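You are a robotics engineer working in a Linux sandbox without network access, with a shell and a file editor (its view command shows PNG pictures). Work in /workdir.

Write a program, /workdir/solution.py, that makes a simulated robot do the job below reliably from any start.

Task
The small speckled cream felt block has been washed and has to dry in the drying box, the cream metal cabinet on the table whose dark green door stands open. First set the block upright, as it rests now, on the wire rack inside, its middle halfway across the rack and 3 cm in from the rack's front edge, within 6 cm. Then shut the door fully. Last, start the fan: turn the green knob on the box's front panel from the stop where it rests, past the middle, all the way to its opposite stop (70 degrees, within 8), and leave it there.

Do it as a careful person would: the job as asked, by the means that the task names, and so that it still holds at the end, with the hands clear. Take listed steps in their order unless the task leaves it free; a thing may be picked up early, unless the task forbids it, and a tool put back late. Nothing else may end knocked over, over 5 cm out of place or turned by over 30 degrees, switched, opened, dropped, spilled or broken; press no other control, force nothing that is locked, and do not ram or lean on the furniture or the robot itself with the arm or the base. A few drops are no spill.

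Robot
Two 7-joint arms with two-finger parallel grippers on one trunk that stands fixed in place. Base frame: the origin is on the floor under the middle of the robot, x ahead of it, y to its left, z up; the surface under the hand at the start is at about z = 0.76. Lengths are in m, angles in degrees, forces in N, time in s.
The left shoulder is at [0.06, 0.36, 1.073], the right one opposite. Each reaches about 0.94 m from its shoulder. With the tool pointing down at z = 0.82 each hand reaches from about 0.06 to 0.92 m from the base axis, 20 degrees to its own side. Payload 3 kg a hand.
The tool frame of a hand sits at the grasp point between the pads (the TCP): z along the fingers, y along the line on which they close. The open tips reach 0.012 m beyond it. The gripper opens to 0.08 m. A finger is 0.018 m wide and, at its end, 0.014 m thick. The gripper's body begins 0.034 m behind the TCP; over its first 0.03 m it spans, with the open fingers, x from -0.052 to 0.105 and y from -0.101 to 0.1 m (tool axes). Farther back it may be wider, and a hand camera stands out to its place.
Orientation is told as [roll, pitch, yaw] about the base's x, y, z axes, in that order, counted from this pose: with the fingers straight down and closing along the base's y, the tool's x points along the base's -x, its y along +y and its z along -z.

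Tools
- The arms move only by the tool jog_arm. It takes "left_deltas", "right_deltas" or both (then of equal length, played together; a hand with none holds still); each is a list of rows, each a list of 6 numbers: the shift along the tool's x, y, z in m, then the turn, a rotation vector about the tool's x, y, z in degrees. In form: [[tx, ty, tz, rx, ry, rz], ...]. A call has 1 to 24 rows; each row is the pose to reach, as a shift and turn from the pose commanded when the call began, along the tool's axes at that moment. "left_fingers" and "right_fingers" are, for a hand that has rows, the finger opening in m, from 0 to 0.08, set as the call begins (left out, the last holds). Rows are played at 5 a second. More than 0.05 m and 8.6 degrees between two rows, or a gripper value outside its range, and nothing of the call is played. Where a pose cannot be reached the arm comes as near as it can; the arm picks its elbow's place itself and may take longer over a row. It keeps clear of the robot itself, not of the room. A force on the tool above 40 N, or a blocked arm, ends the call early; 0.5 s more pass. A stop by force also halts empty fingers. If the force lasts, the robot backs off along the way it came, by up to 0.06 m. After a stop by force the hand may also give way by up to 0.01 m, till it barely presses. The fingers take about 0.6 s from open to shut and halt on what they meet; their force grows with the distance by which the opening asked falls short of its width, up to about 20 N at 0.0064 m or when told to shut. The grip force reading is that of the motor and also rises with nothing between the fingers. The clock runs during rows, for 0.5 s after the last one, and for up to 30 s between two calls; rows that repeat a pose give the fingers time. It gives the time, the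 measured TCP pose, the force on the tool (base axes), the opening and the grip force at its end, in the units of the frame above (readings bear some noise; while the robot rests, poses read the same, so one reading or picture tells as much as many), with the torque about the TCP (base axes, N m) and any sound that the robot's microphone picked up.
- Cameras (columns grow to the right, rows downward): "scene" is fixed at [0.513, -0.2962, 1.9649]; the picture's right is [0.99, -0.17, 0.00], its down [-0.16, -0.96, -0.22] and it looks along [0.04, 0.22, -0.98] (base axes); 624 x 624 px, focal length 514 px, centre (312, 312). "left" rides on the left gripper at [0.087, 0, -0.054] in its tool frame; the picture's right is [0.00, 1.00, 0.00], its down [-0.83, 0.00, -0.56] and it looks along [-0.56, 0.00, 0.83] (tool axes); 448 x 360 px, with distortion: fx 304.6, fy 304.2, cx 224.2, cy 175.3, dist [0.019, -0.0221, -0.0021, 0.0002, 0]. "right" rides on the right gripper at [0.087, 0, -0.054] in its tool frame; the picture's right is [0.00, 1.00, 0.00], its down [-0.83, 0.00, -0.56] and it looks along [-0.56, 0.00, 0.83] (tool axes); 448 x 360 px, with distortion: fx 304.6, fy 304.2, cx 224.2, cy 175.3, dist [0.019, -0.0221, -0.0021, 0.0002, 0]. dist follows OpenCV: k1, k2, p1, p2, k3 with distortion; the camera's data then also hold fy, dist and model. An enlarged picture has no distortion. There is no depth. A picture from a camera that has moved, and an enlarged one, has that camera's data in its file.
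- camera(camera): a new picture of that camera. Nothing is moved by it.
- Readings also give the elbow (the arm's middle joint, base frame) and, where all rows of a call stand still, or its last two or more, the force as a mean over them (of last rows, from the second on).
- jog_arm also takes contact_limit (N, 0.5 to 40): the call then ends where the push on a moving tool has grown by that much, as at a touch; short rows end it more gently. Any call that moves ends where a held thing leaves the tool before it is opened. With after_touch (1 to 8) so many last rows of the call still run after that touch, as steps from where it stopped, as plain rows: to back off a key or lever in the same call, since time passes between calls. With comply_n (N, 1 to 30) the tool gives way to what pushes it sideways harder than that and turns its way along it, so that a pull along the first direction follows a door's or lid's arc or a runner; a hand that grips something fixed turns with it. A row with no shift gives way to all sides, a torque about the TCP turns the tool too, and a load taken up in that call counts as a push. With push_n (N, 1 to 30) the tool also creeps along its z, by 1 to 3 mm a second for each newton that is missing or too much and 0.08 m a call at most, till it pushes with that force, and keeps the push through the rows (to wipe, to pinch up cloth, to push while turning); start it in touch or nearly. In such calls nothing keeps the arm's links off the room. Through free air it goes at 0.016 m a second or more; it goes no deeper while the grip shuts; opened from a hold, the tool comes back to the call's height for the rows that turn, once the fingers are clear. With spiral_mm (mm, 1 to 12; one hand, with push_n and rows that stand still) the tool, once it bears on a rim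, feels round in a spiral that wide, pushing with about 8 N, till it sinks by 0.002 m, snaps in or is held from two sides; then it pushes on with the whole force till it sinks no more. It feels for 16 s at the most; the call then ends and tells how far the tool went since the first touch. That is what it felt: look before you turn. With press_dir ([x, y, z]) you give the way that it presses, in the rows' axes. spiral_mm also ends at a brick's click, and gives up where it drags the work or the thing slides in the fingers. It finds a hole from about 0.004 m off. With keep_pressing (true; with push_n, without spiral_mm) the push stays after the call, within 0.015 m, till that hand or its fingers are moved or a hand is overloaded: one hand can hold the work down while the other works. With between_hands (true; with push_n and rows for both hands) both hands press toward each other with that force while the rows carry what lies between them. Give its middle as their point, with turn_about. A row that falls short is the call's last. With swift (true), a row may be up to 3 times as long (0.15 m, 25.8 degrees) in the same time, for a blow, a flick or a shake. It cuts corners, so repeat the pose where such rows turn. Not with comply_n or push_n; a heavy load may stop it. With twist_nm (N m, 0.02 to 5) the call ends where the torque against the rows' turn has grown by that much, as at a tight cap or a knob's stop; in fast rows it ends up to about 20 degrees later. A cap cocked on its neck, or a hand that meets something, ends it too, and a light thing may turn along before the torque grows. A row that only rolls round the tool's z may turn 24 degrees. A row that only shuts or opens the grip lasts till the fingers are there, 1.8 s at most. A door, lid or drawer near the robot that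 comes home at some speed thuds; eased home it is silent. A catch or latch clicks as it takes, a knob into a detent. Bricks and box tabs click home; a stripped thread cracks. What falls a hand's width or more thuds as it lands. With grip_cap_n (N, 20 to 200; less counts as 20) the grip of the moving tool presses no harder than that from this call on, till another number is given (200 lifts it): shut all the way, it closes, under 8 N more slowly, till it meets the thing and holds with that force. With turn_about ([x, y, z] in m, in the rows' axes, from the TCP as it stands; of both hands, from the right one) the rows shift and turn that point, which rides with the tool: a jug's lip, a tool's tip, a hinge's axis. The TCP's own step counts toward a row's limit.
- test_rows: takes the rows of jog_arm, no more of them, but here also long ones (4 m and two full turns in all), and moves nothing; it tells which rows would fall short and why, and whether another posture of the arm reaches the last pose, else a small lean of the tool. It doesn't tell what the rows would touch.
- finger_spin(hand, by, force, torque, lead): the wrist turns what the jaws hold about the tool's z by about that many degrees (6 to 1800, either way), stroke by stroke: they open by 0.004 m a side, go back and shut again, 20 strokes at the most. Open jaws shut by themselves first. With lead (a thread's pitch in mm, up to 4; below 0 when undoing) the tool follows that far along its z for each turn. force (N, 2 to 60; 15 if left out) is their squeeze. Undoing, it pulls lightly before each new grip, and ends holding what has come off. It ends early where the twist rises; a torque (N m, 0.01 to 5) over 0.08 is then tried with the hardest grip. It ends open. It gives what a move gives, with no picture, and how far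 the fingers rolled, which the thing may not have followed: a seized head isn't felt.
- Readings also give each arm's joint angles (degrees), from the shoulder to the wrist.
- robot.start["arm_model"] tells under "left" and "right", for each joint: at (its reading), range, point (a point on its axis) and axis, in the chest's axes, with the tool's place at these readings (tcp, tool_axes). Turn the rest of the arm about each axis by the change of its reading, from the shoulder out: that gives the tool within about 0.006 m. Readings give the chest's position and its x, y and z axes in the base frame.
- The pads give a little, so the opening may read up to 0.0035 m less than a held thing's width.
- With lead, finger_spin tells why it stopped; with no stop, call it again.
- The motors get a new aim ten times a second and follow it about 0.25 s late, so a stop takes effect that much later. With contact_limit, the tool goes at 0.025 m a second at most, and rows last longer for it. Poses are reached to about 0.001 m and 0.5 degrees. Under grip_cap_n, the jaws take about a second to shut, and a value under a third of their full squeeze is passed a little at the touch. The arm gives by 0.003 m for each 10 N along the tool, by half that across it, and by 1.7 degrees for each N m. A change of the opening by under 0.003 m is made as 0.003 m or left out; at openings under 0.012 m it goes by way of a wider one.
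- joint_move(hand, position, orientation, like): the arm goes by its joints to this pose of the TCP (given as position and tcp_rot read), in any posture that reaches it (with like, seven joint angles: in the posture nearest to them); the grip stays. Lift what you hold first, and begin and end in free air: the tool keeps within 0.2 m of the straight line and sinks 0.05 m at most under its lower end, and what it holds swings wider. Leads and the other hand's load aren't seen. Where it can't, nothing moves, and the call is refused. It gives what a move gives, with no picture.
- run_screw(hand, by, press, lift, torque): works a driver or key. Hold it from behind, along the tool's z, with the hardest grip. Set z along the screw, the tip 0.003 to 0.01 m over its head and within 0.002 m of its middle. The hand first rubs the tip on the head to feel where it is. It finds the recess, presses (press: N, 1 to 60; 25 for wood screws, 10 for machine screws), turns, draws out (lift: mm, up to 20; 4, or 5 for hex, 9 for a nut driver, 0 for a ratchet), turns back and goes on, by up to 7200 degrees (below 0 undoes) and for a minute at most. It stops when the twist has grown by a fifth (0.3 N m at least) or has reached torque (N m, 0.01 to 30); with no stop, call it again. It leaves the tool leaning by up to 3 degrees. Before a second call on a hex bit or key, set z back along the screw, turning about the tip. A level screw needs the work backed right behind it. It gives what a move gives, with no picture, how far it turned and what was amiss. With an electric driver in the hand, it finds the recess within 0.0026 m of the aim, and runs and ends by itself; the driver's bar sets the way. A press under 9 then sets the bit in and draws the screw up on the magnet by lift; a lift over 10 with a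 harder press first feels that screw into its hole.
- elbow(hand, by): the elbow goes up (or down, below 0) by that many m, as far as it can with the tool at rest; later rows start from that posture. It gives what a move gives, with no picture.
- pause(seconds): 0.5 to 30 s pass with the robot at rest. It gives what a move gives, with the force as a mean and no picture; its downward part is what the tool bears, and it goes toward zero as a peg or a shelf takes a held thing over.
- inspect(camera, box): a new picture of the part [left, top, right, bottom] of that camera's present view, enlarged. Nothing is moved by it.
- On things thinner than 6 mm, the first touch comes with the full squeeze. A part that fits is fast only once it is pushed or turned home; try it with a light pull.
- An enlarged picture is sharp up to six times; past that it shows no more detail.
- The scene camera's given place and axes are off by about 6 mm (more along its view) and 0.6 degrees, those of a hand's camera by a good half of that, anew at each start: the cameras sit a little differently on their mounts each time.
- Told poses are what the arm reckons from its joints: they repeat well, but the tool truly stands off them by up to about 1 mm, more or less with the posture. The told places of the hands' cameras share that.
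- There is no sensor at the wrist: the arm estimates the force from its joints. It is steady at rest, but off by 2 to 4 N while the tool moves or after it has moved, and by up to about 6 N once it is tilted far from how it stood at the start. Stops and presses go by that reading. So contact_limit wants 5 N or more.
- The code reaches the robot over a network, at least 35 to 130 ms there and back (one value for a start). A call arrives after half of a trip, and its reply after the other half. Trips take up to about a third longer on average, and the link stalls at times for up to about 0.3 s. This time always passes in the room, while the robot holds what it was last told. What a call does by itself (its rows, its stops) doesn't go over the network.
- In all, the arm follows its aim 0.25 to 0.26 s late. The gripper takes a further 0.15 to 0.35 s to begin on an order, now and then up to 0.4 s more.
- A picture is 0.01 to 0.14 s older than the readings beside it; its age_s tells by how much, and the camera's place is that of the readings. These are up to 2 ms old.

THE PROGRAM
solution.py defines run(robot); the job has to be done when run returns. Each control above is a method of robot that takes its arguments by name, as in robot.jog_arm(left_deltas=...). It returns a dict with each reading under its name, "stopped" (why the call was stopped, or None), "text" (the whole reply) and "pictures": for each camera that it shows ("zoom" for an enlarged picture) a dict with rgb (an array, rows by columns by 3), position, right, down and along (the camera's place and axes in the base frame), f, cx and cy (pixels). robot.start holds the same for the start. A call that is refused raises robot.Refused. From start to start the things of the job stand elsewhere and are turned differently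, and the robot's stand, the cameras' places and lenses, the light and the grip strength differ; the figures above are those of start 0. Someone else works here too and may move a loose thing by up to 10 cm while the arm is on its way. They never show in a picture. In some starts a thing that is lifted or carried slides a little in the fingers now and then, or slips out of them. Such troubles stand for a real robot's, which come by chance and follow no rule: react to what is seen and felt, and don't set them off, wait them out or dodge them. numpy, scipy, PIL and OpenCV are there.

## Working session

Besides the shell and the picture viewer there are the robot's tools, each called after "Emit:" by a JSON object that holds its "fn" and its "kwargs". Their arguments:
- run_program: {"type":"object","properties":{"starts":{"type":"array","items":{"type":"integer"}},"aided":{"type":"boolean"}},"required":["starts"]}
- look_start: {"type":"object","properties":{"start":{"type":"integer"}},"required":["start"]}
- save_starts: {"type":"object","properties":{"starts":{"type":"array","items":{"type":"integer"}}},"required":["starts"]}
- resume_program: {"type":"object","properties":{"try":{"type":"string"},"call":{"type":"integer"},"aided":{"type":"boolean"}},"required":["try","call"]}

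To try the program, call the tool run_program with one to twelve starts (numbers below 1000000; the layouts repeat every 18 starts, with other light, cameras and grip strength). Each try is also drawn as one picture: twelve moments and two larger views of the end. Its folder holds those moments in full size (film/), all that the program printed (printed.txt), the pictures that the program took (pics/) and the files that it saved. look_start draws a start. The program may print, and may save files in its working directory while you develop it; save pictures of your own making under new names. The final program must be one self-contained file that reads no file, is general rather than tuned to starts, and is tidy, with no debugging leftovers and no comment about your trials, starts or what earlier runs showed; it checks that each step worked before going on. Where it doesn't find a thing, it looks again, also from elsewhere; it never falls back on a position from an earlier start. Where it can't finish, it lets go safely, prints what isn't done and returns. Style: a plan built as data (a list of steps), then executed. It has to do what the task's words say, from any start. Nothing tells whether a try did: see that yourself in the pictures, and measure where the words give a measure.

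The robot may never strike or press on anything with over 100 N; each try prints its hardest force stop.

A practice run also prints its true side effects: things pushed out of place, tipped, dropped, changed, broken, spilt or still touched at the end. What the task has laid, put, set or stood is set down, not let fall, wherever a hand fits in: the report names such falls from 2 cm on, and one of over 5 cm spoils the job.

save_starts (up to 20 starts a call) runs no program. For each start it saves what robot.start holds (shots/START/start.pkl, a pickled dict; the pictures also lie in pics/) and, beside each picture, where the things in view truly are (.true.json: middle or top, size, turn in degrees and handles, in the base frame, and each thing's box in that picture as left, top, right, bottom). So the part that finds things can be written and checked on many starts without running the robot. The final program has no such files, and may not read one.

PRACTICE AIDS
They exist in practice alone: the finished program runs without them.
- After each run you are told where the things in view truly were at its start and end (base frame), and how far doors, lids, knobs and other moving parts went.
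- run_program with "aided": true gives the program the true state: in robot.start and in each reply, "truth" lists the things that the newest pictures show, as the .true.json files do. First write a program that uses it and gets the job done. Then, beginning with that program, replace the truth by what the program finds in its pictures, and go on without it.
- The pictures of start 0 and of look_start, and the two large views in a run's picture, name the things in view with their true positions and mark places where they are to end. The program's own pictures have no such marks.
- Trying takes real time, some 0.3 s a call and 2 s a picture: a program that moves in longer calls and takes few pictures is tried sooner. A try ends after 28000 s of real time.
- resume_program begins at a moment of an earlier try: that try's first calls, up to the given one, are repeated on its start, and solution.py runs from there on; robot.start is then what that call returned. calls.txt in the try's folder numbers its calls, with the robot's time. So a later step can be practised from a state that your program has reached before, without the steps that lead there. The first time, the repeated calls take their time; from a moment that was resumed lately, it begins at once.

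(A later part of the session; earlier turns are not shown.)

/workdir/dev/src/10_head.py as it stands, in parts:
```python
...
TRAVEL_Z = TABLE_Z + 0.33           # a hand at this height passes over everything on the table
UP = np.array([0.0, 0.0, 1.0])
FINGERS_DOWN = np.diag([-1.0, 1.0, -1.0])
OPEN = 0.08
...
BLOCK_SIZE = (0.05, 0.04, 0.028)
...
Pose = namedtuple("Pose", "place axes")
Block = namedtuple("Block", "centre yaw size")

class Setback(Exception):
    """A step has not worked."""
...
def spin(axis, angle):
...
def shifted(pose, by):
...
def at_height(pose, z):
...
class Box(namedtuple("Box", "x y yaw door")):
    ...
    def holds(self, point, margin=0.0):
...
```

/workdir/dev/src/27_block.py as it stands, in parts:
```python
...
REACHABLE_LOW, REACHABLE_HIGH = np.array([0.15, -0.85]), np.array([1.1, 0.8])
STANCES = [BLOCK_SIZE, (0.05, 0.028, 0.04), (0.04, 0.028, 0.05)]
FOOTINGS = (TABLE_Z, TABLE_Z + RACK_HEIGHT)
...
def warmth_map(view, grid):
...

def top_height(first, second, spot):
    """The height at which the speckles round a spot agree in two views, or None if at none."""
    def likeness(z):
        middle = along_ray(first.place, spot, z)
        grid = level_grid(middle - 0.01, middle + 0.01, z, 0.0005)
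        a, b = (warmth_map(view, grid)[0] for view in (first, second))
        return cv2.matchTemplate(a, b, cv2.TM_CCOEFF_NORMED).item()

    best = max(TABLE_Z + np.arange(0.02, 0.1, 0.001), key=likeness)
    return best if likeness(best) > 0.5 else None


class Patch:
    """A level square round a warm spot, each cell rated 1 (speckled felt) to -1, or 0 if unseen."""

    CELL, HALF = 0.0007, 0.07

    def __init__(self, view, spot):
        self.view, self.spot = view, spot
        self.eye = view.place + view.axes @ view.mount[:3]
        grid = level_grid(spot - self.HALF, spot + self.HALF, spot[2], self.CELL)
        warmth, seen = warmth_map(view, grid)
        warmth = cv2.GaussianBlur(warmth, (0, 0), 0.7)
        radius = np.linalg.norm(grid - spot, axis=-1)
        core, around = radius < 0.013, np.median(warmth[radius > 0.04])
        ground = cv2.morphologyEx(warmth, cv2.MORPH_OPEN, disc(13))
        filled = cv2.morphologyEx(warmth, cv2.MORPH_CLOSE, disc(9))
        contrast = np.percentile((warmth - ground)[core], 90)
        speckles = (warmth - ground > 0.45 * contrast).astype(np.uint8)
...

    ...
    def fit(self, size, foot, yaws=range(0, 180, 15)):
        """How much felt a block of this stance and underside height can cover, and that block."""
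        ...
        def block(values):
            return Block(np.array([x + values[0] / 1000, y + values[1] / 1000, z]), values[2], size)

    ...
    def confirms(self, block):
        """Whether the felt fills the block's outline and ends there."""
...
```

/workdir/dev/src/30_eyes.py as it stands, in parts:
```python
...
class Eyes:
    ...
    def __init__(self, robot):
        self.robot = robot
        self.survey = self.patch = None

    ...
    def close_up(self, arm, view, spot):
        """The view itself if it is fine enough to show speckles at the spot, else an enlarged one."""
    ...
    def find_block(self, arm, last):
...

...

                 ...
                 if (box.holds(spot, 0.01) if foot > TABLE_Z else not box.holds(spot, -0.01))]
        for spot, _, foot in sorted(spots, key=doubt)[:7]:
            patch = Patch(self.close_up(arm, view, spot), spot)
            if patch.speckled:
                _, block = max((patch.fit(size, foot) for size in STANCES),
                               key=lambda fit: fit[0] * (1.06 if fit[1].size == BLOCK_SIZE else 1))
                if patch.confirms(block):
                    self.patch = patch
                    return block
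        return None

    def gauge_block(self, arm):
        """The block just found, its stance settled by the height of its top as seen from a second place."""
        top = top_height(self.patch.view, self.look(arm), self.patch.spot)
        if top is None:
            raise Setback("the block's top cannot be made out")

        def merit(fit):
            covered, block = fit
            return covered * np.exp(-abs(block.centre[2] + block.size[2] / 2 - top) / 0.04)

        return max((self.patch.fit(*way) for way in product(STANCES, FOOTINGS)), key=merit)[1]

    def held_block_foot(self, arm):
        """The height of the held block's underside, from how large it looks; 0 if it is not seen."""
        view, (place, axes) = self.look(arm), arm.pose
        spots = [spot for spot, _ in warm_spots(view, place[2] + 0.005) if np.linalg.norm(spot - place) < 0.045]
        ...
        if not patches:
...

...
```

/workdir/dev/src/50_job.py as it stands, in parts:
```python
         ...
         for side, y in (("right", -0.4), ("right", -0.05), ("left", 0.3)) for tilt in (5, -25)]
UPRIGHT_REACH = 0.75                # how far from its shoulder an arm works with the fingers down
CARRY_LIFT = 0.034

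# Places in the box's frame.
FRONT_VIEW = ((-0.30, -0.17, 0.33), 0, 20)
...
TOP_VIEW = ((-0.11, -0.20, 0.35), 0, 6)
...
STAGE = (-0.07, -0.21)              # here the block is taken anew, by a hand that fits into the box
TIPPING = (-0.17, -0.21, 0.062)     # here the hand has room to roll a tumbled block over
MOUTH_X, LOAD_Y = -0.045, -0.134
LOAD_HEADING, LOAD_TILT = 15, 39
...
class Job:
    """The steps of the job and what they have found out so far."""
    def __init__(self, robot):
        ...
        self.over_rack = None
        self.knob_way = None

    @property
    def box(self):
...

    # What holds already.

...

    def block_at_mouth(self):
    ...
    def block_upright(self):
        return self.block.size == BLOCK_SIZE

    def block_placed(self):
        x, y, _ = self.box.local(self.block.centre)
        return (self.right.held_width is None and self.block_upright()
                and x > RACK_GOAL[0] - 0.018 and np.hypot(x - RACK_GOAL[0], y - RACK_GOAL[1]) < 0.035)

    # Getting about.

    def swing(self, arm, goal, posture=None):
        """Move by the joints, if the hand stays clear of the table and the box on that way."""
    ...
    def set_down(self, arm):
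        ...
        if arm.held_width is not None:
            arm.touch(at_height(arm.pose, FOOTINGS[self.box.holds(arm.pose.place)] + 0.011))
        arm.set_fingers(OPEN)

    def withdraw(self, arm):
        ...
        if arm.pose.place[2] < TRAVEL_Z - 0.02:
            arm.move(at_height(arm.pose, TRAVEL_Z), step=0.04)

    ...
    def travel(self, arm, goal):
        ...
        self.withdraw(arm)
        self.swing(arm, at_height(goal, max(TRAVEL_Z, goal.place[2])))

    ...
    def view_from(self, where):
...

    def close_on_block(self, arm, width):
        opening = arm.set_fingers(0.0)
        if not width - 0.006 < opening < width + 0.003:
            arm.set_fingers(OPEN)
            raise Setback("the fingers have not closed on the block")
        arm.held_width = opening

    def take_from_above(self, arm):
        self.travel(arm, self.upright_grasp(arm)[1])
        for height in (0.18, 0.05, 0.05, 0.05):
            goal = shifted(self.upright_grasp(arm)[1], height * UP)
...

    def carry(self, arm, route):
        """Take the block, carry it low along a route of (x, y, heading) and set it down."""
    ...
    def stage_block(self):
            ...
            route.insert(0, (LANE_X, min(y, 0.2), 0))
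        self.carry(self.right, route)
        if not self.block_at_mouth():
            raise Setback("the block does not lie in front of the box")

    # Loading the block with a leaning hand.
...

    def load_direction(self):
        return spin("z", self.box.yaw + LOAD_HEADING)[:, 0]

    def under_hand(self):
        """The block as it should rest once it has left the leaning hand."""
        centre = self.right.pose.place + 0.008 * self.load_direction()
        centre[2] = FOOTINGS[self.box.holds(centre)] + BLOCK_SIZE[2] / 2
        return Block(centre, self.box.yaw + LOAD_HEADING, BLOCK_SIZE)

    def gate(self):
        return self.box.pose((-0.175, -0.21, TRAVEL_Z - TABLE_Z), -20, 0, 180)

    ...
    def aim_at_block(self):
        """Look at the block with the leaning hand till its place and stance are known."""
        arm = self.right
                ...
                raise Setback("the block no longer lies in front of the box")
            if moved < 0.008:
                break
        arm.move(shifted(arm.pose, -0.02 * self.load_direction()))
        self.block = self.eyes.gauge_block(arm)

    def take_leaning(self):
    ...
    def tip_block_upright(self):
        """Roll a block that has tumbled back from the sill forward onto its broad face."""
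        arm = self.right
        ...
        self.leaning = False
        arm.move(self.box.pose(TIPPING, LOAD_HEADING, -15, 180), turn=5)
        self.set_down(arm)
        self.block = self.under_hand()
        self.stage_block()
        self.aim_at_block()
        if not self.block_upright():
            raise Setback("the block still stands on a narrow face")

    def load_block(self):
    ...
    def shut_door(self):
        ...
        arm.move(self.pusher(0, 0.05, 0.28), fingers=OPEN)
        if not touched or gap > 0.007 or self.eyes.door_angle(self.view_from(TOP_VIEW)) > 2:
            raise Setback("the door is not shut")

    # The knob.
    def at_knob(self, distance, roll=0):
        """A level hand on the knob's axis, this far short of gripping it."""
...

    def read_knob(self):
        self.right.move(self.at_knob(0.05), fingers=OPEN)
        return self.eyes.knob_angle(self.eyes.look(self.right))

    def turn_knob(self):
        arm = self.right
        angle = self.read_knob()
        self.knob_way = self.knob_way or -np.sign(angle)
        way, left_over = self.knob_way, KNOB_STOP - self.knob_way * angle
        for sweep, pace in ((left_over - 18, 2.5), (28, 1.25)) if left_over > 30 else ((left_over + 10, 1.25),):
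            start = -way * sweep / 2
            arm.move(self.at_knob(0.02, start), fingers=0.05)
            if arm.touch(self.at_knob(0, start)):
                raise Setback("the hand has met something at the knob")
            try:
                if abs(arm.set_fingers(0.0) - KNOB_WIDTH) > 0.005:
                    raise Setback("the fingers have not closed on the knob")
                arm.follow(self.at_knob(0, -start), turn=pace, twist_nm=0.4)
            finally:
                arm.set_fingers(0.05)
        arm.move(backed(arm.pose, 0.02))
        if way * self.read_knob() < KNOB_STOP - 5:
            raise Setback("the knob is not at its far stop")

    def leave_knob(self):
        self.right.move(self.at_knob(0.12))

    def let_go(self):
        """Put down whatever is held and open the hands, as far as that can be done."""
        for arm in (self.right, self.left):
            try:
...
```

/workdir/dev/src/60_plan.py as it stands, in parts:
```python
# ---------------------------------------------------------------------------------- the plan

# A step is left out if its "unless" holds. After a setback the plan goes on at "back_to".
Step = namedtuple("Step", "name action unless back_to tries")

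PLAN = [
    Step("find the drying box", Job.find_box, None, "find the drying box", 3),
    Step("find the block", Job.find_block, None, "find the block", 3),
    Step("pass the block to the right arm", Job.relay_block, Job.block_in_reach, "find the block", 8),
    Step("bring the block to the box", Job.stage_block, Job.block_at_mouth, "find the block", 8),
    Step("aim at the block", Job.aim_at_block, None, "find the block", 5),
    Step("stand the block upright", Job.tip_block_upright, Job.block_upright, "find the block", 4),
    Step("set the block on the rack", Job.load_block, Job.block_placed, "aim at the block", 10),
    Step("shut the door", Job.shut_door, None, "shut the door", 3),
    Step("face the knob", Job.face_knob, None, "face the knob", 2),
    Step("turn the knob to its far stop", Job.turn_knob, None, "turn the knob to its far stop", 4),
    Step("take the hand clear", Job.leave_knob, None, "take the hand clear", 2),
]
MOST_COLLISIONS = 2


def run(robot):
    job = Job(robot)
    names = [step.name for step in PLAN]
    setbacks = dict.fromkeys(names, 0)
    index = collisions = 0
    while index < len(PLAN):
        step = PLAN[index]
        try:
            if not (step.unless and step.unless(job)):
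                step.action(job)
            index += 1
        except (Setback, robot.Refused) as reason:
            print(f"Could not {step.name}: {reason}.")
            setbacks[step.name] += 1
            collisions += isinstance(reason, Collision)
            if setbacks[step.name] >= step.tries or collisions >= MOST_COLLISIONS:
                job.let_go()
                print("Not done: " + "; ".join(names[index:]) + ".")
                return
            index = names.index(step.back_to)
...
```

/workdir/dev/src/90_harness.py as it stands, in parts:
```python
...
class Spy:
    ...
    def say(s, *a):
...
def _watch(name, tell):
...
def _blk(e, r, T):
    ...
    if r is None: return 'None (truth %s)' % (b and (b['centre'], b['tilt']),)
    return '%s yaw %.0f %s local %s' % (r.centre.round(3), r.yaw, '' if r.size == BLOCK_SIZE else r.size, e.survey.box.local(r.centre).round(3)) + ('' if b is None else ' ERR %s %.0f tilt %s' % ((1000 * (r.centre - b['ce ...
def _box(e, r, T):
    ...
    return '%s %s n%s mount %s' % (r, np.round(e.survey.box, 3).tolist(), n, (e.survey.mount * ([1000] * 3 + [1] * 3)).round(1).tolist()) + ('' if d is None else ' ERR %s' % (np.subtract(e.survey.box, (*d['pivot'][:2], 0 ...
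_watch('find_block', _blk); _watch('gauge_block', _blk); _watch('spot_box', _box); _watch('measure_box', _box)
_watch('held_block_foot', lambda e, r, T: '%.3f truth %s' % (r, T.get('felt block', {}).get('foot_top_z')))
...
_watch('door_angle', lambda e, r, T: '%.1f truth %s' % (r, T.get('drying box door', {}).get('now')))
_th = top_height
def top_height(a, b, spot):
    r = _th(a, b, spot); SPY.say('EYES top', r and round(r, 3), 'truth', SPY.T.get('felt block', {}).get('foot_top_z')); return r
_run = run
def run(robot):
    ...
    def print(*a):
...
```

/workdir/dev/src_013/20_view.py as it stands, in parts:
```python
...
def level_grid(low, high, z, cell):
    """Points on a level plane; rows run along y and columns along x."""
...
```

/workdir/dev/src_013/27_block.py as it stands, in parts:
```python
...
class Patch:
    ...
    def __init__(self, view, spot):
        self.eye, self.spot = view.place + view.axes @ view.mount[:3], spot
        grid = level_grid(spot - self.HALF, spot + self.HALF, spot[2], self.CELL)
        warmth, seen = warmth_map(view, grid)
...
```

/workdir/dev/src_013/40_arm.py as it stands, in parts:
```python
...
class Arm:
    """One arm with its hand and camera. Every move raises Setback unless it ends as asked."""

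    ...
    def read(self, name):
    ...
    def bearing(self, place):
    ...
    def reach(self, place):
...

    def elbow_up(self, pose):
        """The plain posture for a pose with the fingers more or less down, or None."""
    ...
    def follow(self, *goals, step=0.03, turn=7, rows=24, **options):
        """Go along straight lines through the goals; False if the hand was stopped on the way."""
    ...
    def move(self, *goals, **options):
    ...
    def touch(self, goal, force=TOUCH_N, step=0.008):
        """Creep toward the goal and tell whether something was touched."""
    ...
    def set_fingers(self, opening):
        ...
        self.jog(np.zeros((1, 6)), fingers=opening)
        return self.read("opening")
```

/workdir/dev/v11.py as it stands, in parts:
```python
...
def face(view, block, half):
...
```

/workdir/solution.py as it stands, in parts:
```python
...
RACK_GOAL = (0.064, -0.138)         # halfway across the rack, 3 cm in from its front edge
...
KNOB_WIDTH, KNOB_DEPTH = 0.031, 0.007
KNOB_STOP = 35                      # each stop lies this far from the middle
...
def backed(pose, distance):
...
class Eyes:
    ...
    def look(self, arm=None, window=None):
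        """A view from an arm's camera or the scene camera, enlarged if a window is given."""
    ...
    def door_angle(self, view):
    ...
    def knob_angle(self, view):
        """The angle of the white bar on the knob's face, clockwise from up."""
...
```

```bash
cd /workdir; python3 - <<'E'
p='dev/src/10_head.py'; s=open(p).read()
s=s.replace('Block = namedtuple("Block", "centre yaw size")','Block = namedtuple("Block", "centre yaw size upright")')
s=s.replace('UP = np.array','UPRIGHT_REACH = 0.75                # how far from its shoulder an arm works there with the fingers down\nUP = np.array',1)
open(p,'w').write(s)

p='dev/src/27_block.py'; s=open(p).read()
old=s[s.index("def top_height("):s.index("class Patch:")]
new='''def speckles_on_top(view, block):
    """The pattern of the block's upper face, squared up and freed of shading."""
    half = np.array(block.size) / 2
    grid = level_grid(0.002 - half, half - 0.002, half[2], 0.0005)
    warmth, _ = warmth_map(view, block.centre + grid @ spin("z", block.yaw).T)
    return cv2.GaussianBlur(warmth, (0, 0), 1) - cv2.GaussianBlur(warmth, (0, 0), 6)


def same_face(a, b):
    middle = b[8:-8, 8:-8]
    return max(cv2.matchTemplate(a, np.rot90(middle, quarters).copy(), cv2.TM_CCOEFF_NORMED).max()
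               for quarters in (0, 2)) > 0.45


'''
s=s.replace(old,new)
s=s.replace("values[2], size)","values[2], size, False)")
s=s.replace("        self.view, self.spot = view, spot\n        self.eye = view.place + view.axes @ view.mount[:3]\n","        self.eye, self.spot = view.place + view.axes @ view.mount[:3], spot\n")
open(p,'w').write(s)

p='dev/src/30_eyes.py'; s=open(p).read()
old=s[s.index("        for spot, _, foot in sorted(spots"):s.index("    def held_block_foot(")]
new='''        for spot, _, foot in sorted(spots, key=doubt)[:7]:
            block = self.block_at(self.close_up(arm, view, spot), spot, foot)
            if block:
                return block
        return None

    def block_at(self, view, spot, foot):
        """The block at a warm spot, or None. It is upright if it shows the face that it first had on top."""
        patch = Patch(view, spot)
        if not patch.speckled:
            return None
        covered, block = patch.fit(BLOCK_SIZE, foot)
        self.last_face = speckles_on_top(view, block)
        if self.top_face is None or same_face(self.last_face, self.top_face):
            block = block._replace(upright=True)
        else:
            fits = [(1.06 * covered, block)] + [patch.fit(size, foot) for size in NARROW_STANCES]
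            _, block = max(fits, key=lambda fit: fit[0])
        return block if patch.confirms(block) else None

    def learn_top_face(self):
        if self.top_face is None:
            self.top_face = self.last_face

'''
s=s.replace(old,new)
s=s.replace("self.survey = self.patch = None","self.survey = self.last_face = self.top_face = None")
open(p,'w').write(s)
p='dev/src/27_block.py'; s=open(p).read()
s=s.replace("STANCES = [BLOCK_SIZE, (0.05","NARROW_STANCES = [(0.05")
open(p,'w').write(s)

p='dev/src/40_arm.py'; s=open(p).read()
s=s.replace('''    def elbow_up(self, pose):''','''    def overhead(self, pose):
        """The pose raised to travel height and, if need be, drawn in to where the arm reaches there."""
        excess = max(0, self.reach(pose.place) - UPRIGHT_REACH)
        pose = shifted(pose, -excess * spin("z", self.bearing(pose.place))[:, 0])
        return at_height(pose, max(TRAVEL_Z, pose.place[2]))

    def elbow_up(self, pose):''')
open(p,'w').write(s)

p='dev/src/50_job.py'; s=open(p).read()
s=s.replace("UPRIGHT_REACH = 0.75                # how far from its shoulder an arm works with the fingers down\n","")
s=s.replace("arm.move(at_height(arm.pose, TRAVEL_Z), step=0.04)","arm.move(arm.overhead(arm.pose), step=0.04)")
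s=s.replace("self.swing(arm, at_height(goal, max(TRAVEL_Z, goal.place[2])))","self.swing(arm, arm.overhead(goal))")
s=s.replace("return self.block.size == BLOCK_SIZE","return self.block.upright")
s=s.replace("TIPPING = (-0.17,","TIPPING = (-0.21,")
s=s.replace('''            if moved < 0.008:
                break
        arm.move(shifted(arm.pose, -0.02 * self.load_direction()))
        self.block = self.eyes.gauge_block(arm)
''','''            if moved < 0.008:
                return
        raise Setback("the block does not stay where it is")
''')
s=s.replace("Look at the block with the leaning hand till its place and stance are known.","Look at the block with the leaning hand till two looks agree.")
s=s.replace('''    def load_direction(self):
        return spin("z", self.box.yaw + LOAD_HEADING)[:, 0]

''','')
old=s[s.index("    def under_hand(self):"):s.index("    def gate(self):")]
new='''    def under_hand(self):
        """The block as it should rest once it has left the leaning hand."""
        heading = self.box.yaw + LOAD_HEADING
        centre = self.right.pose.place + 0.008 * spin("z", heading)[:, 0]
        centre[2] = FOOTINGS[self.box.holds(centre)] + BLOCK_SIZE[2] / 2
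        return Block(centre, heading, BLOCK_SIZE, True)

'''
s=s.replace(old,new)
old=s[s.index("    def close_on_block("):s.index("    def take_from_above(")]
new='''    def close_on_block(self, arm, width):
        opening = arm.set_fingers(0.0)
        least, most = (width, width) if self.block.upright else (min(BLOCK_SIZE), max(BLOCK_SIZE))
        if not least - 0.006 < opening < most + 0.003:
            arm.set_fingers(OPEN)
            raise Setback("the fingers have not closed on the block")
        arm.held_width = opening
        self.eyes.learn_top_face()

'''
s=s.replace(old,new)
s=s.replace('"""Roll a block that has tumbled back from the sill forward onto its broad face."""','"""Roll a block that has tumbled back from the sill forward by a quarter turn."""')
s=s.replace("        arm.move(self.box.pose(TIPPING, LOAD_HEADING, -15, 180), turn=5)\n","        tilt = -30 if self.block.size == BLOCK_SIZE else -15\n        arm.move(self.box.pose(TIPPING, LOAD_HEADING, tilt, 180), turn=5)\n")
s=s.replace('raise Setback("the block still stands on a narrow face")','raise Setback("the block is not yet the right way up")')
open(p,'w').write(s)
p='dev/src/60_plan.py'; s=open(p).read()
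s=s.replace('Job.block_upright, "find the block", 4)','Job.block_upright, "find the block", 6)')
open(p,'w').write(s)

p='dev/src/90_harness.py'; s=open(p).read()
s=s.replace(" _watch('gauge_block', _blk);","")
old=s[s.index("_th = top_height"):s.index("_run = run")]
s=s.replace(old,'''_sf = same_face
def same_face(a, b):
    SPY.say('EYES face %.2f' % max(cv2.matchTemplate(a, np.rot90(b[8:-8, 8:-8], q).copy(), cv2.TM_CCOEFF_NORMED).max() for q in (0, 2))); return _sf(a, b)
''')
s=s.replace("'' if r.size == BLOCK_SIZE else r.size","'' if r.upright else r.size")
open(p,'w').write(s)
E
cat > dev/x_flip.py <<'E'

# turn the block upside down (or a quarter too far) with the program's own roll, then let the plan put it right
def _upset(job):
    if _st['done']: return
    _st['done'] = True
    for _ in range(2 if job.box.x > 0.82 else 3):
        try: job.tip_block_upright()
        except Setback as e: print('TEST roll:', e)
_st = dict(done=False)
PLAN.insert(5, Step('upset', _upset, None, 'find the block', 1))
del PLAN[8:]
E
dev/build.sh dev ../x_flip.py
```

```text
(no output)
```

Emit:
{"fn": "run_program", "kwargs": {"starts": [13,12,9], "aided": true}}

```text
start 13: the program ran to its end; ended at 297 s after 194 calls; force stops 0; side effects: none; picture: runs/018_start13/film.png
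truly, at the start (base frame, m): felt block middle [0.483, -0.038, 0.774], turned -173.0 degrees; drying box rack top [0.92, -0.52, 0.802], turned -90.0 degrees; drying box door middle [0.652, -0.392, 0.887], turned to 88.0 degrees (shut 0.0, open 110.0); drying box knob middle [0.794, -0.704, 0.84], turned to -35.0 degrees (shut -35.0, open 35.0); berry coaster middle [0.605, 0.005, 0.767], turned -10.0 degrees; blue flower coaster middle [0.57, 0.115, 0.767], turned -50.0 degrees; mixing cup middle [0.732, 0.058, 0.795], turned -90.0 degrees; wooden plaque middle [0.595, -0.18, 0.768], turned -81.0 degrees; wax tin middle [0.75, -0.055, 0.77], turned -90.0 degrees; paint cup middle [0.72, 0.15, 0.79], turned -90.0 degrees; plain coaster middle [0.595, 0.24, 0.767], turned -90.0 degrees; cork facing middle [0.37, 0.15, 0.761], turned -90.0 degrees; bead bowl middle [0.85, 0.04, 0.783], turned -90.0 degrees; bead jar lid middle [0.87, 0.16, 0.847], turned -90.0 degrees; sponge middle [0.75, -0.255, 0.776]
truly, at the end (base frame, m): felt block middle [0.862, -0.514, 0.816], turned -166.0 degrees; drying box rack top [0.92, -0.52, 0.802], turned -90.0 degrees; drying box door middle [0.652, -0.392, 0.887], turned to 88.0 degrees (shut 0.0, open 110.0); drying box knob middle [0.794, -0.704, 0.84], turned to -35.0 degrees (shut -35.0, open 35.0); sponge middle [0.75, -0.255, 0.776]; drying box cord middle [0.772, -0.84, 0.791]; drying box plug middle [0.72, -0.898, 0.92], turned -180.0 degrees; wooden plaque middle [0.595, -0.18, 0.768], turned -81.0 degrees; press plate middle [1.02, -0.15, 0.829], slid to -0.0 (shut 0.0, open 0.014); press ram middle [1.02, -0.15, 0.861], slid to 0.0 (shut 0.0, open 0.036)
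truly, parts that move: drying box door turns from 0 (shut) to 110 (open) degrees: 88 at the start, 88 to 88 on the way, 88 at the end; drying box knob turns from -35 (shut) to 35 (open) degrees: -35 at the start, -35 to -35 on the way, -35 at the end; press plate slides from 0 (shut) to 14 (open) mm: -0 at the start, -0 to -0 on the way, -0 at the end; press ram slides from 0 (shut) to 36 (open) mm: 0 at the start, 0 to 0 on the way, 0 at the end; press screw turns from 0 (shut) to 1620 (open) degrees: 0 at the start, 0 to 0 on the way, 0 at the end
[21] Could not bring the block to the box: the block has slipped out of the fingers.
[86] TEST roll: the block is not yet the right way up
[118] TEST roll: the block is not yet the right way up
[150] TEST roll: the block is not yet the right way up
[194] The block is on the rack, the door is shut and the knob is at its far stop.
calls 194 sim time 297.0 cpu 12

start 12: the program ran to its end; ended at 296 s after 208 calls; force stops 0; side effects: none; picture: runs/018_start12/film.png
truly, at the start (base frame, m): felt block middle [0.38, 0.015, 0.774], turned 53.0 degrees; drying box door middle [0.752, -0.292, 0.887], turned to 88.0 degrees (shut 0.0, open 110.0); drying box knob middle [0.894, -0.604, 0.84], turned to -35.0 degrees (shut -35.0, open 35.0); wooden plaque middle [0.695, -0.08, 0.768], turned -81.0 degrees; cork facing middle [0.47, 0.25, 0.761], turned -90.0 degrees; berry coaster middle [0.705, 0.105, 0.767], turned -10.0 degrees
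truly, at the end (base frame, m): felt block middle [0.956, -0.413, 0.816], turned 15.0 degrees; drying box rack top [1.02, -0.42, 0.802], turned -90.0 degrees; drying box door middle [0.752, -0.292, 0.887], turned to 88.0 degrees (shut 0.0, open 110.0); drying box knob middle [0.894, -0.604, 0.84], turned to -35.0 degrees (shut -35.0, open 35.0); drying box fan middle [1.161, -0.415, 0.895], turned to 0.0 degrees (shut 0.0, open 360.0); sponge middle [0.85, -0.155, 0.776]; drying box cord middle [0.872, -0.74, 0.791]; drying box plug middle [0.82, -0.798, 0.92], turned -180.0 degrees; wooden plaque middle [0.695, -0.08, 0.768], turned -81.0 degrees; old plaque middle [0.47, 0.415, 0.769], turned -90.0 degrees; press plate middle [1.12, -0.05, 0.829], slid to -0.0 (shut 0.0, open 0.014); 34 mm flat brush middle [0.578, 0.552, 0.774], turned -155.0 degrees
truly, parts that move: drying box door turns from 0 (shut) to 110 (open) degrees: 88 at the start, 88 to 88 on the way, 88 at the end; drying box knob turns from -35 (shut) to 35 (open) degrees: -35 at the start, -35 to -35 on the way, -35 at the end; drying box fan turns from 0 (shut) to 360 (open) degrees: 0 at the start, 0 to 0 on the way, 0 at the end; press plate slides from 0 (shut) to 14 (open) mm: -0 at the start, -0 to -0 on the way, -0 at the end; press screw turns from 0 (shut) to 1620 (open) degrees: 0 at the start, 0 to 0 on the way, 0 at the end
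[72] TEST roll: the block is not yet the right way up
[104] TEST roll: the block is not yet the right way up
[136] Could not stand the block upright: the block is not yet the right way up.
[208] The block is on the rack, the door is shut and the knob is at its far stop.
calls 208 sim time 295.6 cpu 17

start 9: the program ran to its end; ended at 289 s after 207 calls; force stops 0; side effects: none; picture: runs/018_start9/film.png
truly, at the start (base frame, m): felt block middle [0.425, -0.064, 0.774], turned 32.0 degrees; drying box rack top [0.87, -0.47, 0.802], turned -90.0 degrees; drying box door middle [0.602, -0.342, 0.887], turned to 88.0 degrees (shut 0.0, open 110.0); drying box knob middle [0.744, -0.654, 0.84], turned to -35.0 degrees (shut -35.0, open 35.0); wooden plaque middle [0.545, -0.13, 0.768], turned -81.0 degrees; berry coaster middle [0.555, 0.055, 0.767], turned -10.0 degrees; blue flower coaster middle [0.52, 0.165, 0.767], turned -50.0 degrees; cork facing middle [0.32, 0.2, 0.761], turned -90.0 degrees; wax tin middle [0.7, -0.005, 0.77], turned -90.0 degrees; mixing cup middle [0.682, 0.108, 0.795], turned -90.0 degrees; sponge middle [0.7, -0.205, 0.776]
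truly, at the end (base frame, m): felt block middle [0.809, -0.466, 0.816], turned 15.0 degrees; drying box rack top [0.87, -0.47, 0.802], turned -90.0 degrees; drying box door middle [0.602, -0.342, 0.887], turned to 88.0 degrees (shut 0.0, open 110.0); drying box knob middle [0.744, -0.654, 0.84], turned to -35.0 degrees (shut -35.0, open 35.0); drying box fan middle [1.011, -0.465, 0.895], turned to 0.0 degrees (shut 0.0, open 360.0); sponge middle [0.7, -0.205, 0.776]; drying box cord middle [0.722, -0.79, 0.791]; wooden plaque middle [0.545, -0.13, 0.768], turned -81.0 degrees; press plate middle [0.97, -0.1, 0.829], slid to -0.0 (shut 0.0, open 0.014); press ram middle [0.97, -0.1, 0.861], slid to 0.0 (shut 0.0, open 0.036)
truly, parts that move: drying box door turns from 0 (shut) to 110 (open) degrees: 88 at the start, 88 to 88 on the way, 88 at the end; drying box knob turns from -35 (shut) to 35 (open) degrees: -35 at the start, -35 to -35 on the way, -35 at the end; drying box fan turns from 0 (shut) to 360 (open) degrees: 0 at the start, 0 to 0 on the way, 0 at the end; press plate slides from 0 (shut) to 14 (open) mm: -0 at the start, -0 to -0 on the way, -0 at the end; press ram slides from 0 (shut) to 36 (open) mm: 0 at the start, 0 to 0 on the way, 0 at the end; press screw turns from 0 (shut) to 1620 (open) degrees: 0 at the start, 0 to 0 on the way, 0 at the end
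[72] TEST roll: the block is not yet the right way up
[93] TEST roll: the block has slipped out of the fingers
[94] TEST roll: the right hand has met something
[97] Could not stand the block upright: a finger has landed on something.
[138] Could not stand the block upright: the block is not yet the right way up.
[207] The block is on the rack, the door is shut and the knob is at its far stop.
calls 207 sim time 288.8 cpu 13
```

```bash
cd /workdir; python3 dev/chk.py 0.014 runs/018_start* | cut -c1-200 | head -30; sed -n '/^ 8[0-9] take_leaning/,/^10[3-4]/p' runs/018_start9/log.txt | cut -c1-190; for s in 13 12 9; do grep -E "EYES (face|find_b)" runs/018_start$s/log.txt | awk '/face/{f=$3} /find_block/{printf "%s:%s ", f, $NF} END{print ""}'; done
```

```text
:0 :0 :0 0.97:0 0.97:0 0.98:0 0.98:0 0.98:0 0.20:90 0.16:90 0.18:90 0.17:90 0.13:180 0.12:180 0.13:0.014] 0.13:0.014] 0.16:90 0.15:90 0.14:90 0.14:90 0.98:0 0.99:0 0.98:0 0.98:0 0.97:0 
:0 :0 :0 0.98:0 0.97:0 0.14:90 0.19:90 0.18:90 0.15:90 0.18:180 0.16:180 0.17:180 0.16:180 0.16:90 0.18:90 0.16:90 0.18:90 0.18:90)) 0.12:90)) 0.13:90 0.20:90 0.17:90 0.97:0 0.98:0 0.97:0 0.97:0 0.97:0 
:0 :0 :0 0.99:0 0.99:0 0.12:90 0.16:90 0.14:90 0.14:90 0.16:180 0.18:180 0.17:180 0.15:180 0.16:90 0.19:90 0.21:90 0.18:90 0.18:90)) 0.15:90)) 0.15:90 0.19:90 0.18:90 0.99:0 0.98:0 0.97:0 0.96:0 0.95:0 
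```

```bash
cd /workdir; awk '$1>=89 && $1<=100 || /PRINT TEST roll: the (block has|right)/' runs/018_start9/log.txt | grep -v EYES | cut -c1-200; grep -B4 -A2 "None (truth" runs/018_start12/log.txt | cut -c1-150 | grep -v inspect | head -30; grep -c . runs/018_start12/log.txt; python3 dev/chk.py 0.03 runs/018_start13 | grep -E "door|tip" | cut -c1-200 | head -12
```

```text
 89 take_from_above:885<carry:892      jog t=124 r [ 0.542 -0.54   0.776] [-20  27   0 133   1  20 -35] F[-0.2, 1.6, 0.8] op 0.0798 
 90 close_on_block:864<take_from_above:888 jog t=126 r [ 0.542 -0.541  0.776] [-20  27   0 133   1  20 -35] F[-0.2, 1.5, 0.8] op 0.0396 
 91 carry:893<stage_block:914          jog t=127 r [ 0.541 -0.54   0.811] [-20  22   0 134   0  24 -34] F[-0.5, 2.2, 1.1] op 0.0396 
 92 carry:898<stage_block:914          jog t=128 r [ 0.61  -0.541  0.811] [-18  29   0 121   0  30 -32] F[-0.2, 2.3, -1.7] op 0.0396 
 93 carry:898<stage_block:914          jog t=129 r [ 0.676 -0.543  0.811] [-17  37   0 106   0  37 -31] F[-0.6, 2.2, -0.1] op 0.0319 
      PRINT TEST roll: the block has slipped out of the fingers
 94 take_leaning:997<tip_block_upright:1005 jog t=130 r [ 0.676 -0.544  0.811] [-17  37   0 106   0  37 -32] F[-0.3, 1.7, 0.7] op 0.0296 ['stopped in row 1 (right hand): the held thing left the tool; 
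      PRINT TEST roll: the right hand has met something
 95 take_leaning:997<tip_block_upright:1005 jog t=135 r [ 0.638 -0.552  0.82 ] [ -20   41  -14  119  -68  -33 -133] F[0.6, 1.9, 1.9] op 0.0000 
 96 take_leaning:997<tip_block_upright:1005 jog t=136 r [ 0.635 -0.553  0.82 ] [ -28   42   -8  113  -83  -33 -137] F[0.3, 0.5, 0.3] op 0.0000 
 97 take_leaning:998<tip_block_upright:1005 jog t=138 r [ 0.652 -0.549  0.8  ] [ -34   46    0  110  -83  -28 -139] F[-0.1, 1.6, 1.7] op 0.0000 ['stopped in row 5 (right hand): the force on the tool c
 98 set_down:775<withdraw:780          jog t=140 r [ 0.652 -0.549  0.8  ] [ -34   46    0  110  -83  -28 -139] F[-0.3, 1.7, 1.0] op 0.0800 
 99 withdraw:784<lookouts:807          jog t=143 r [ 0.652 -0.549  1.091] [-106   47   92  124  -49   30 -184] F[1.5, 0.7, -1.5] op 0.0800 
100 find_block:829                     camera {'camera': 'right'}
      EYES find_block None (truth ([0.828, -0.491, 0.785], 90))
147 find_block:829                     camera {'camera': 'scene'}
--
      EYES face 0.12
      EYES find_block None (truth ([0.828, -0.491, 0.785], 90))
155 swing:769<park:789                 joi t=216 r [ 0.42 -0.36  1.17] [  0 -36   0 138   0  78   0] F[0.1, 0.6, 1.6] op 0.0795 
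156 find_block:829                     camera {'camera': 'scene'}
265
018_start13 41 carry:898<stage_block:914 jog [-15  23 -10 132   9  25 -38] {'door': (0.027, 'l5', 1.0)}
018_start13 42 carry:898<stage_block:914 jog [-14  34  -8 112   8  34 -38] {'door': (0.028, 'l5', 1.0)}
018_start13 44 set_down:774<carry:899 jog [-14  51  -6  86   6  43 -38] {'door': (0.027, 'l5', 1.0)}
018_start13 46 set_down:775<carry:899 jog [-14  51  -6  86   6  43 -38] {'door': (0.026, 'l5', 1.0)}
018_start13 56 take_leaning:998<tip_block_upright:1005 jog [ -69   67   44  102  -63    5 -186] {'table': (0.02, 'black', 1.0)}
018_start13 60 set_down:774<tip_block_upright:1011 jog [ -53   52   42   95  -47   80 -187] {'table': (0.028, 'cam', 1.0)}
018_start13 62 set_down:775<tip_block_upright:1011 jog [ -53   52   42   95  -47   80 -187] {'table': (0.028, 'cam', 1.0)}
018_start13 71 take_from_above:885<carry:892 jog [-23  33   0 118   1  29 -38] {'door': (0.027, 'l5', 1.0)}
018_start13 72 close_on_block:864<take_from_above:888 jog [-23  33   0 118   1  29 -38] {'door': (0.027, 'l5', 1.0)}
018_start13 103 take_from_above:885<carry:892 jog [-22  35  -1 117   1  28 -38] {'door': (0.025, 'l5', 1.0)}
018_start13 104 close_on_block:864<take_from_above:888 jog [-22  35  -1 117   1  28 -38] {'door': (0.026, 'l5', 1.0)}
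018_start13 105 carry:893<stage_block:914 jog [-22  31  -1 118   1  31 -38] {'door': (0.028, 'l5', 1.0)}
```

```bash
cd /workdir; python3 - <<'E'
def edit(p, *pairs):
    s=open(p).read()
    for a,b in pairs:
        assert s.count(a)==1,(p,a,s.count(a))
        s=s.replace(a,b)
    open(p,'w').write(s)

edit('dev/src/40_arm.py',
('''        return self.read("opening")

''','''        return self.read("opening")

    def release(self):
        if not any(self.set_fingers(OPEN) > OPEN - 0.005 for _ in range(3)):
            raise Setback(f"the {self.side} hand does not open")

'''),
('"""One arm with its hand and camera. Every move raises Setback unless it ends as asked."""','"""One arm with its hand and camera. A move that falls short or loses the block raises Setback."""'))

edit('dev/src/50_job.py',
('''FOOTINGS[self.box.holds(arm.pose.place)] + 0.011))
        arm.set_fingers(OPEN)''','''FOOTINGS[self.box.holds(arm.pose.place)] + 0.011))
        arm.release()'''),
('''            arm.set_fingers(OPEN)
            raise Setback("the fingers have not closed on the block")''','''            arm.release()
            raise Setback("the fingers have not closed on the block")'''),
('''        self.carry(self.right, route)
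        if not self.block_at_mouth():
            raise Setback("the block does not lie in front of the box")
''','''        self.carry(self.right, route)
'''),
('''        self.aim_at_block()
        if not self.block_upright():
            raise Setback("the block is not yet the right way up")
''','''        self.aim_at_block()
'''),
('''        self.aim_at_block()
        if not self.block_placed():
            raise Setback("the block is not at its place on the rack")
''','''        self.aim_at_block()
'''),
('''        if not touched or gap > 0.007 or self.eyes.door_angle(self.view_from(TOP_VIEW)) > 2:
            raise Setback("the door is not shut")
''','''        if not touched or gap > 0.007:
            raise Setback("the door has not come home")
        self.eyes.door_angle(self.view_from(TOP_VIEW))
'''),
('''    # Getting about.
''','''    def door_shut(self):
        return self.box.door < 2

    def knob_at_far_stop(self):
        return self.knob_way * self.knob_angle > KNOB_STOP - 5

    # Getting about.
'''),
('        self.knob_way = None\n','        self.knob_way = self.knob_angle = 0\n'),
('    # What holds already.','    # What the last pictures have shown.'),
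('''        return (self.right.held_width is None and self.block_upright()
                and x > RACK_GOAL[0] - 0.018 and np.hypot(x - RACK_GOAL[0], y - RACK_GOAL[1]) < 0.035)''',
'''        deeper, aside = x - RACK_GOAL[0], y - RACK_GOAL[1]
        return self.block.upright and deeper > -0.02 and np.hypot(deeper, aside) < 0.035'''),
)
s=open('dev/src/50_job.py').read()
old=s[s.index("    def read_knob(self):"):s.index("    def leave_knob(self):")]
new='''    def read_knob(self):
        self.right.move(self.at_knob(0.05), fingers=OPEN)
        self.knob_angle = self.eyes.knob_angle(self.eyes.look(self.right))
        self.knob_way = self.knob_way or -np.sign(self.knob_angle)

    def twist_knob(self, sweep, pace):
        """Grip the knob and turn it on by sweep, at pace degrees a row, or till it meets its stop."""
        arm, roll = self.right, self.knob_way * sweep / 2
        arm.move(self.at_knob(0.02, -roll), fingers=KNOB_OPENING)
        if arm.touch(self.at_knob(0, -roll)):
            raise Setback("the hand has met something at the knob")
        try:
            if abs(arm.set_fingers(0.0) - KNOB_WIDTH) > 0.005:
                raise Setback("the fingers have not closed on the knob")
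            arm.follow(self.at_knob(0, roll), turn=pace, twist_nm=0.4)
        finally:
            arm.set_fingers(KNOB_OPENING)

    def turn_knob(self):
        """Turn most of the way in one grip, then slowly into the stop in another."""
        self.read_knob()
        remaining = KNOB_STOP - self.knob_way * self.knob_angle
        if remaining > 30:
            self.twist_knob(remaining - 18, 2.5)
            remaining = 18
        self.twist_knob(remaining + 10, 1.25)
        self.right.move(backed(self.right.pose, 0.02))
        self.read_knob()

'''
s=s.replace(old,new).replace("CARRY_LIFT = 0.034\n","CARRY_LIFT = 0.034\nKNOB_OPENING = 0.05                 # the fingers pass between the knob and the door's handle\n")
open('dev/src/50_job.py','w').write(s)

open('dev/src/60_plan.py','w').write('''
# ---------------------------------------------------------------------------------- the plan

# An action raises Setback where it fails. A step with a goal is left out if that holds already,
# and has worked only if it holds afterwards. After a setback the plan goes on at "back_to".
Step = namedtuple("Step", "name action goal back_to tries")

PLAN = [
    Step("find the drying box", Job.find_box, None, "find the drying box", 3),
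    Step("find the block", Job.find_block, None, "find the block", 3),
    Step("pass the block to the right arm", Job.relay_block, Job.block_in_reach, "find the block", 8),
    Step("bring the block to the box", Job.stage_block, Job.block_at_mouth, "find the block", 10),
    Step("aim at the block", Job.aim_at_block, None, "find the block", 5),
    Step("stand the block upright", Job.tip_block_upright, Job.block_upright, "find the block", 6),
    Step("set the block on the rack", Job.load_block, Job.block_placed, "aim at the block", 10),
    Step("shut the door", Job.shut_door, Job.door_shut, "shut the door", 3),
    Step("face the knob", Job.face_knob, None, "face the knob", 2),
    Step("turn the knob to its far stop", Job.turn_knob, Job.knob_at_far_stop, "turn the knob to its far stop", 4),
    Step("take the hand clear", Job.leave_knob, None, "take the hand clear", 2),
]
MOST_COLLISIONS = 2


def perform(step, job):
    if step.goal and step.goal(job):
        return
    step.action(job)
    if step.goal and not step.goal(job):
        raise Setback("the last picture does not show it done")


def run(robot):
    job = Job(robot)
    names = [step.name for step in PLAN]
    setbacks = dict.fromkeys(names, 0)
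    index = collisions = 0
    while index < len(PLAN):
        step = PLAN[index]
        try:
            perform(step, job)
            index += 1
        except (Setback, robot.Refused) as reason:
            print(f"Could not {step.name}: {reason}.")
            setbacks[step.name] += 1
            collisions += isinstance(reason, Collision)
            if setbacks[step.name] >= step.tries or collisions >= MOST_COLLISIONS:
                job.let_go()
                print("Not done: " + "; ".join(names[index:]) + ".")
                return
            index = names.index(step.back_to)
    print("The block is on the rack, the door is shut and the knob is at its far stop.")
''')
E
dev/build.sh final; python3 -m pyflakes solution.py 2>&1 | head; awk 'length>110{print FILENAME":"FNR": "length}' solution.py; wc solution.py; sed -n '/^class Job/,/# The door/p' solution.py | sed -n '1,50p'
```

```text
python3.13: No module named pyflakes
solution.py:238: 117
solution.py:257: 113
solution.py:309: 119
solution.py:316: 119
solution.py:335: 116
solution.py:553: 112
solution.py:958: 111
solution.py:1016: 115
solution.py:1067: 112
solution.py:1168: 115
 1201  6314 55326 solution.py
class Job:
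    """The steps of the job and what they have found out so far."""

    def __init__(self, robot):
        readings = dict(robot.start)
        self.left, self.right = Arm(robot, "left", readings), Arm(robot, "right", readings)
        self.eyes = Eyes(robot)
        self.block = None
        self.failed_headings = []
        self.leaning = False
        self.over_rack = None
        self.knob_way = self.knob_angle = 0

    @property
    def box(self):
        return self.eyes.survey and self.eyes.survey.box

    # What the last pictures have shown.

    def block_in_reach(self):
        centre = self.block.centre
        return self.right.reach(centre) < UPRIGHT_REACH or self.box.local(centre)[1] < RELAY[1] + 0.03

    def block_at_mouth(self):
        x, y, _ = self.box.local(self.block.centre)
        return x > STAGE[0] - 0.04 and -0.24 < y < -0.10

    def block_upright(self):
        return self.block.upright

    def block_placed(self):
        x, y, _ = self.box.local(self.block.centre)
        deeper, aside = x - RACK_GOAL[0], y - RACK_GOAL[1]
        return self.block.upright and deeper > -0.02 and np.hypot(deeper, aside) < 0.035

    def door_shut(self):
        return self.box.door < 2

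    def knob_at_far_stop(self):
        return self.knob_way * self.knob_angle > KNOB_STOP - 5

    # Getting about.

    def swing(self, arm, goal, posture=None):
        """Move by the joints, if the hand stays clear of the table and the box on that way."""
        posture = arm.elbow_up(goal) if posture is None else posture
        if posture is None:
            raise Setback(f"a place is beyond the {arm.side} arm's reach")
        for joints in np.linspace(arm.read("joint angles"), posture, 21)[1:]:
            pose, _ = arm.forward(joints)
```

```bash
cd /workdir; python3 - <<'E'
import ast,re,collections
s=open('solution.py').read(); t=ast.parse(s)
names=[n.name for n in ast.walk(t) if isinstance(n,(ast.FunctionDef,ast.ClassDef))]+[x.id for n in t.body if isinstance(n,ast.Assign) for tt in n.targets for x in ast.walk(tt) if isinstance(x,ast.Name)]+[a.asname or a.name for n in t.body if isinstance(n,(ast.Import,ast.ImportFrom)) for a in n.names]
print([n for n in names if len(re.findall(r'\b'+n+r'\b',s))<2])
attrs=set(re.findall(r'self\.(\w+)',s)); print([a for a in attrs if len(re.findall(r'\b'+a+r'\b',s))<2])
print(re.findall(r'open\(|truth|\.say|pickle',s))
E
cp solution.py dev/final_019.py
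```

```text
[]
[]
[]
```

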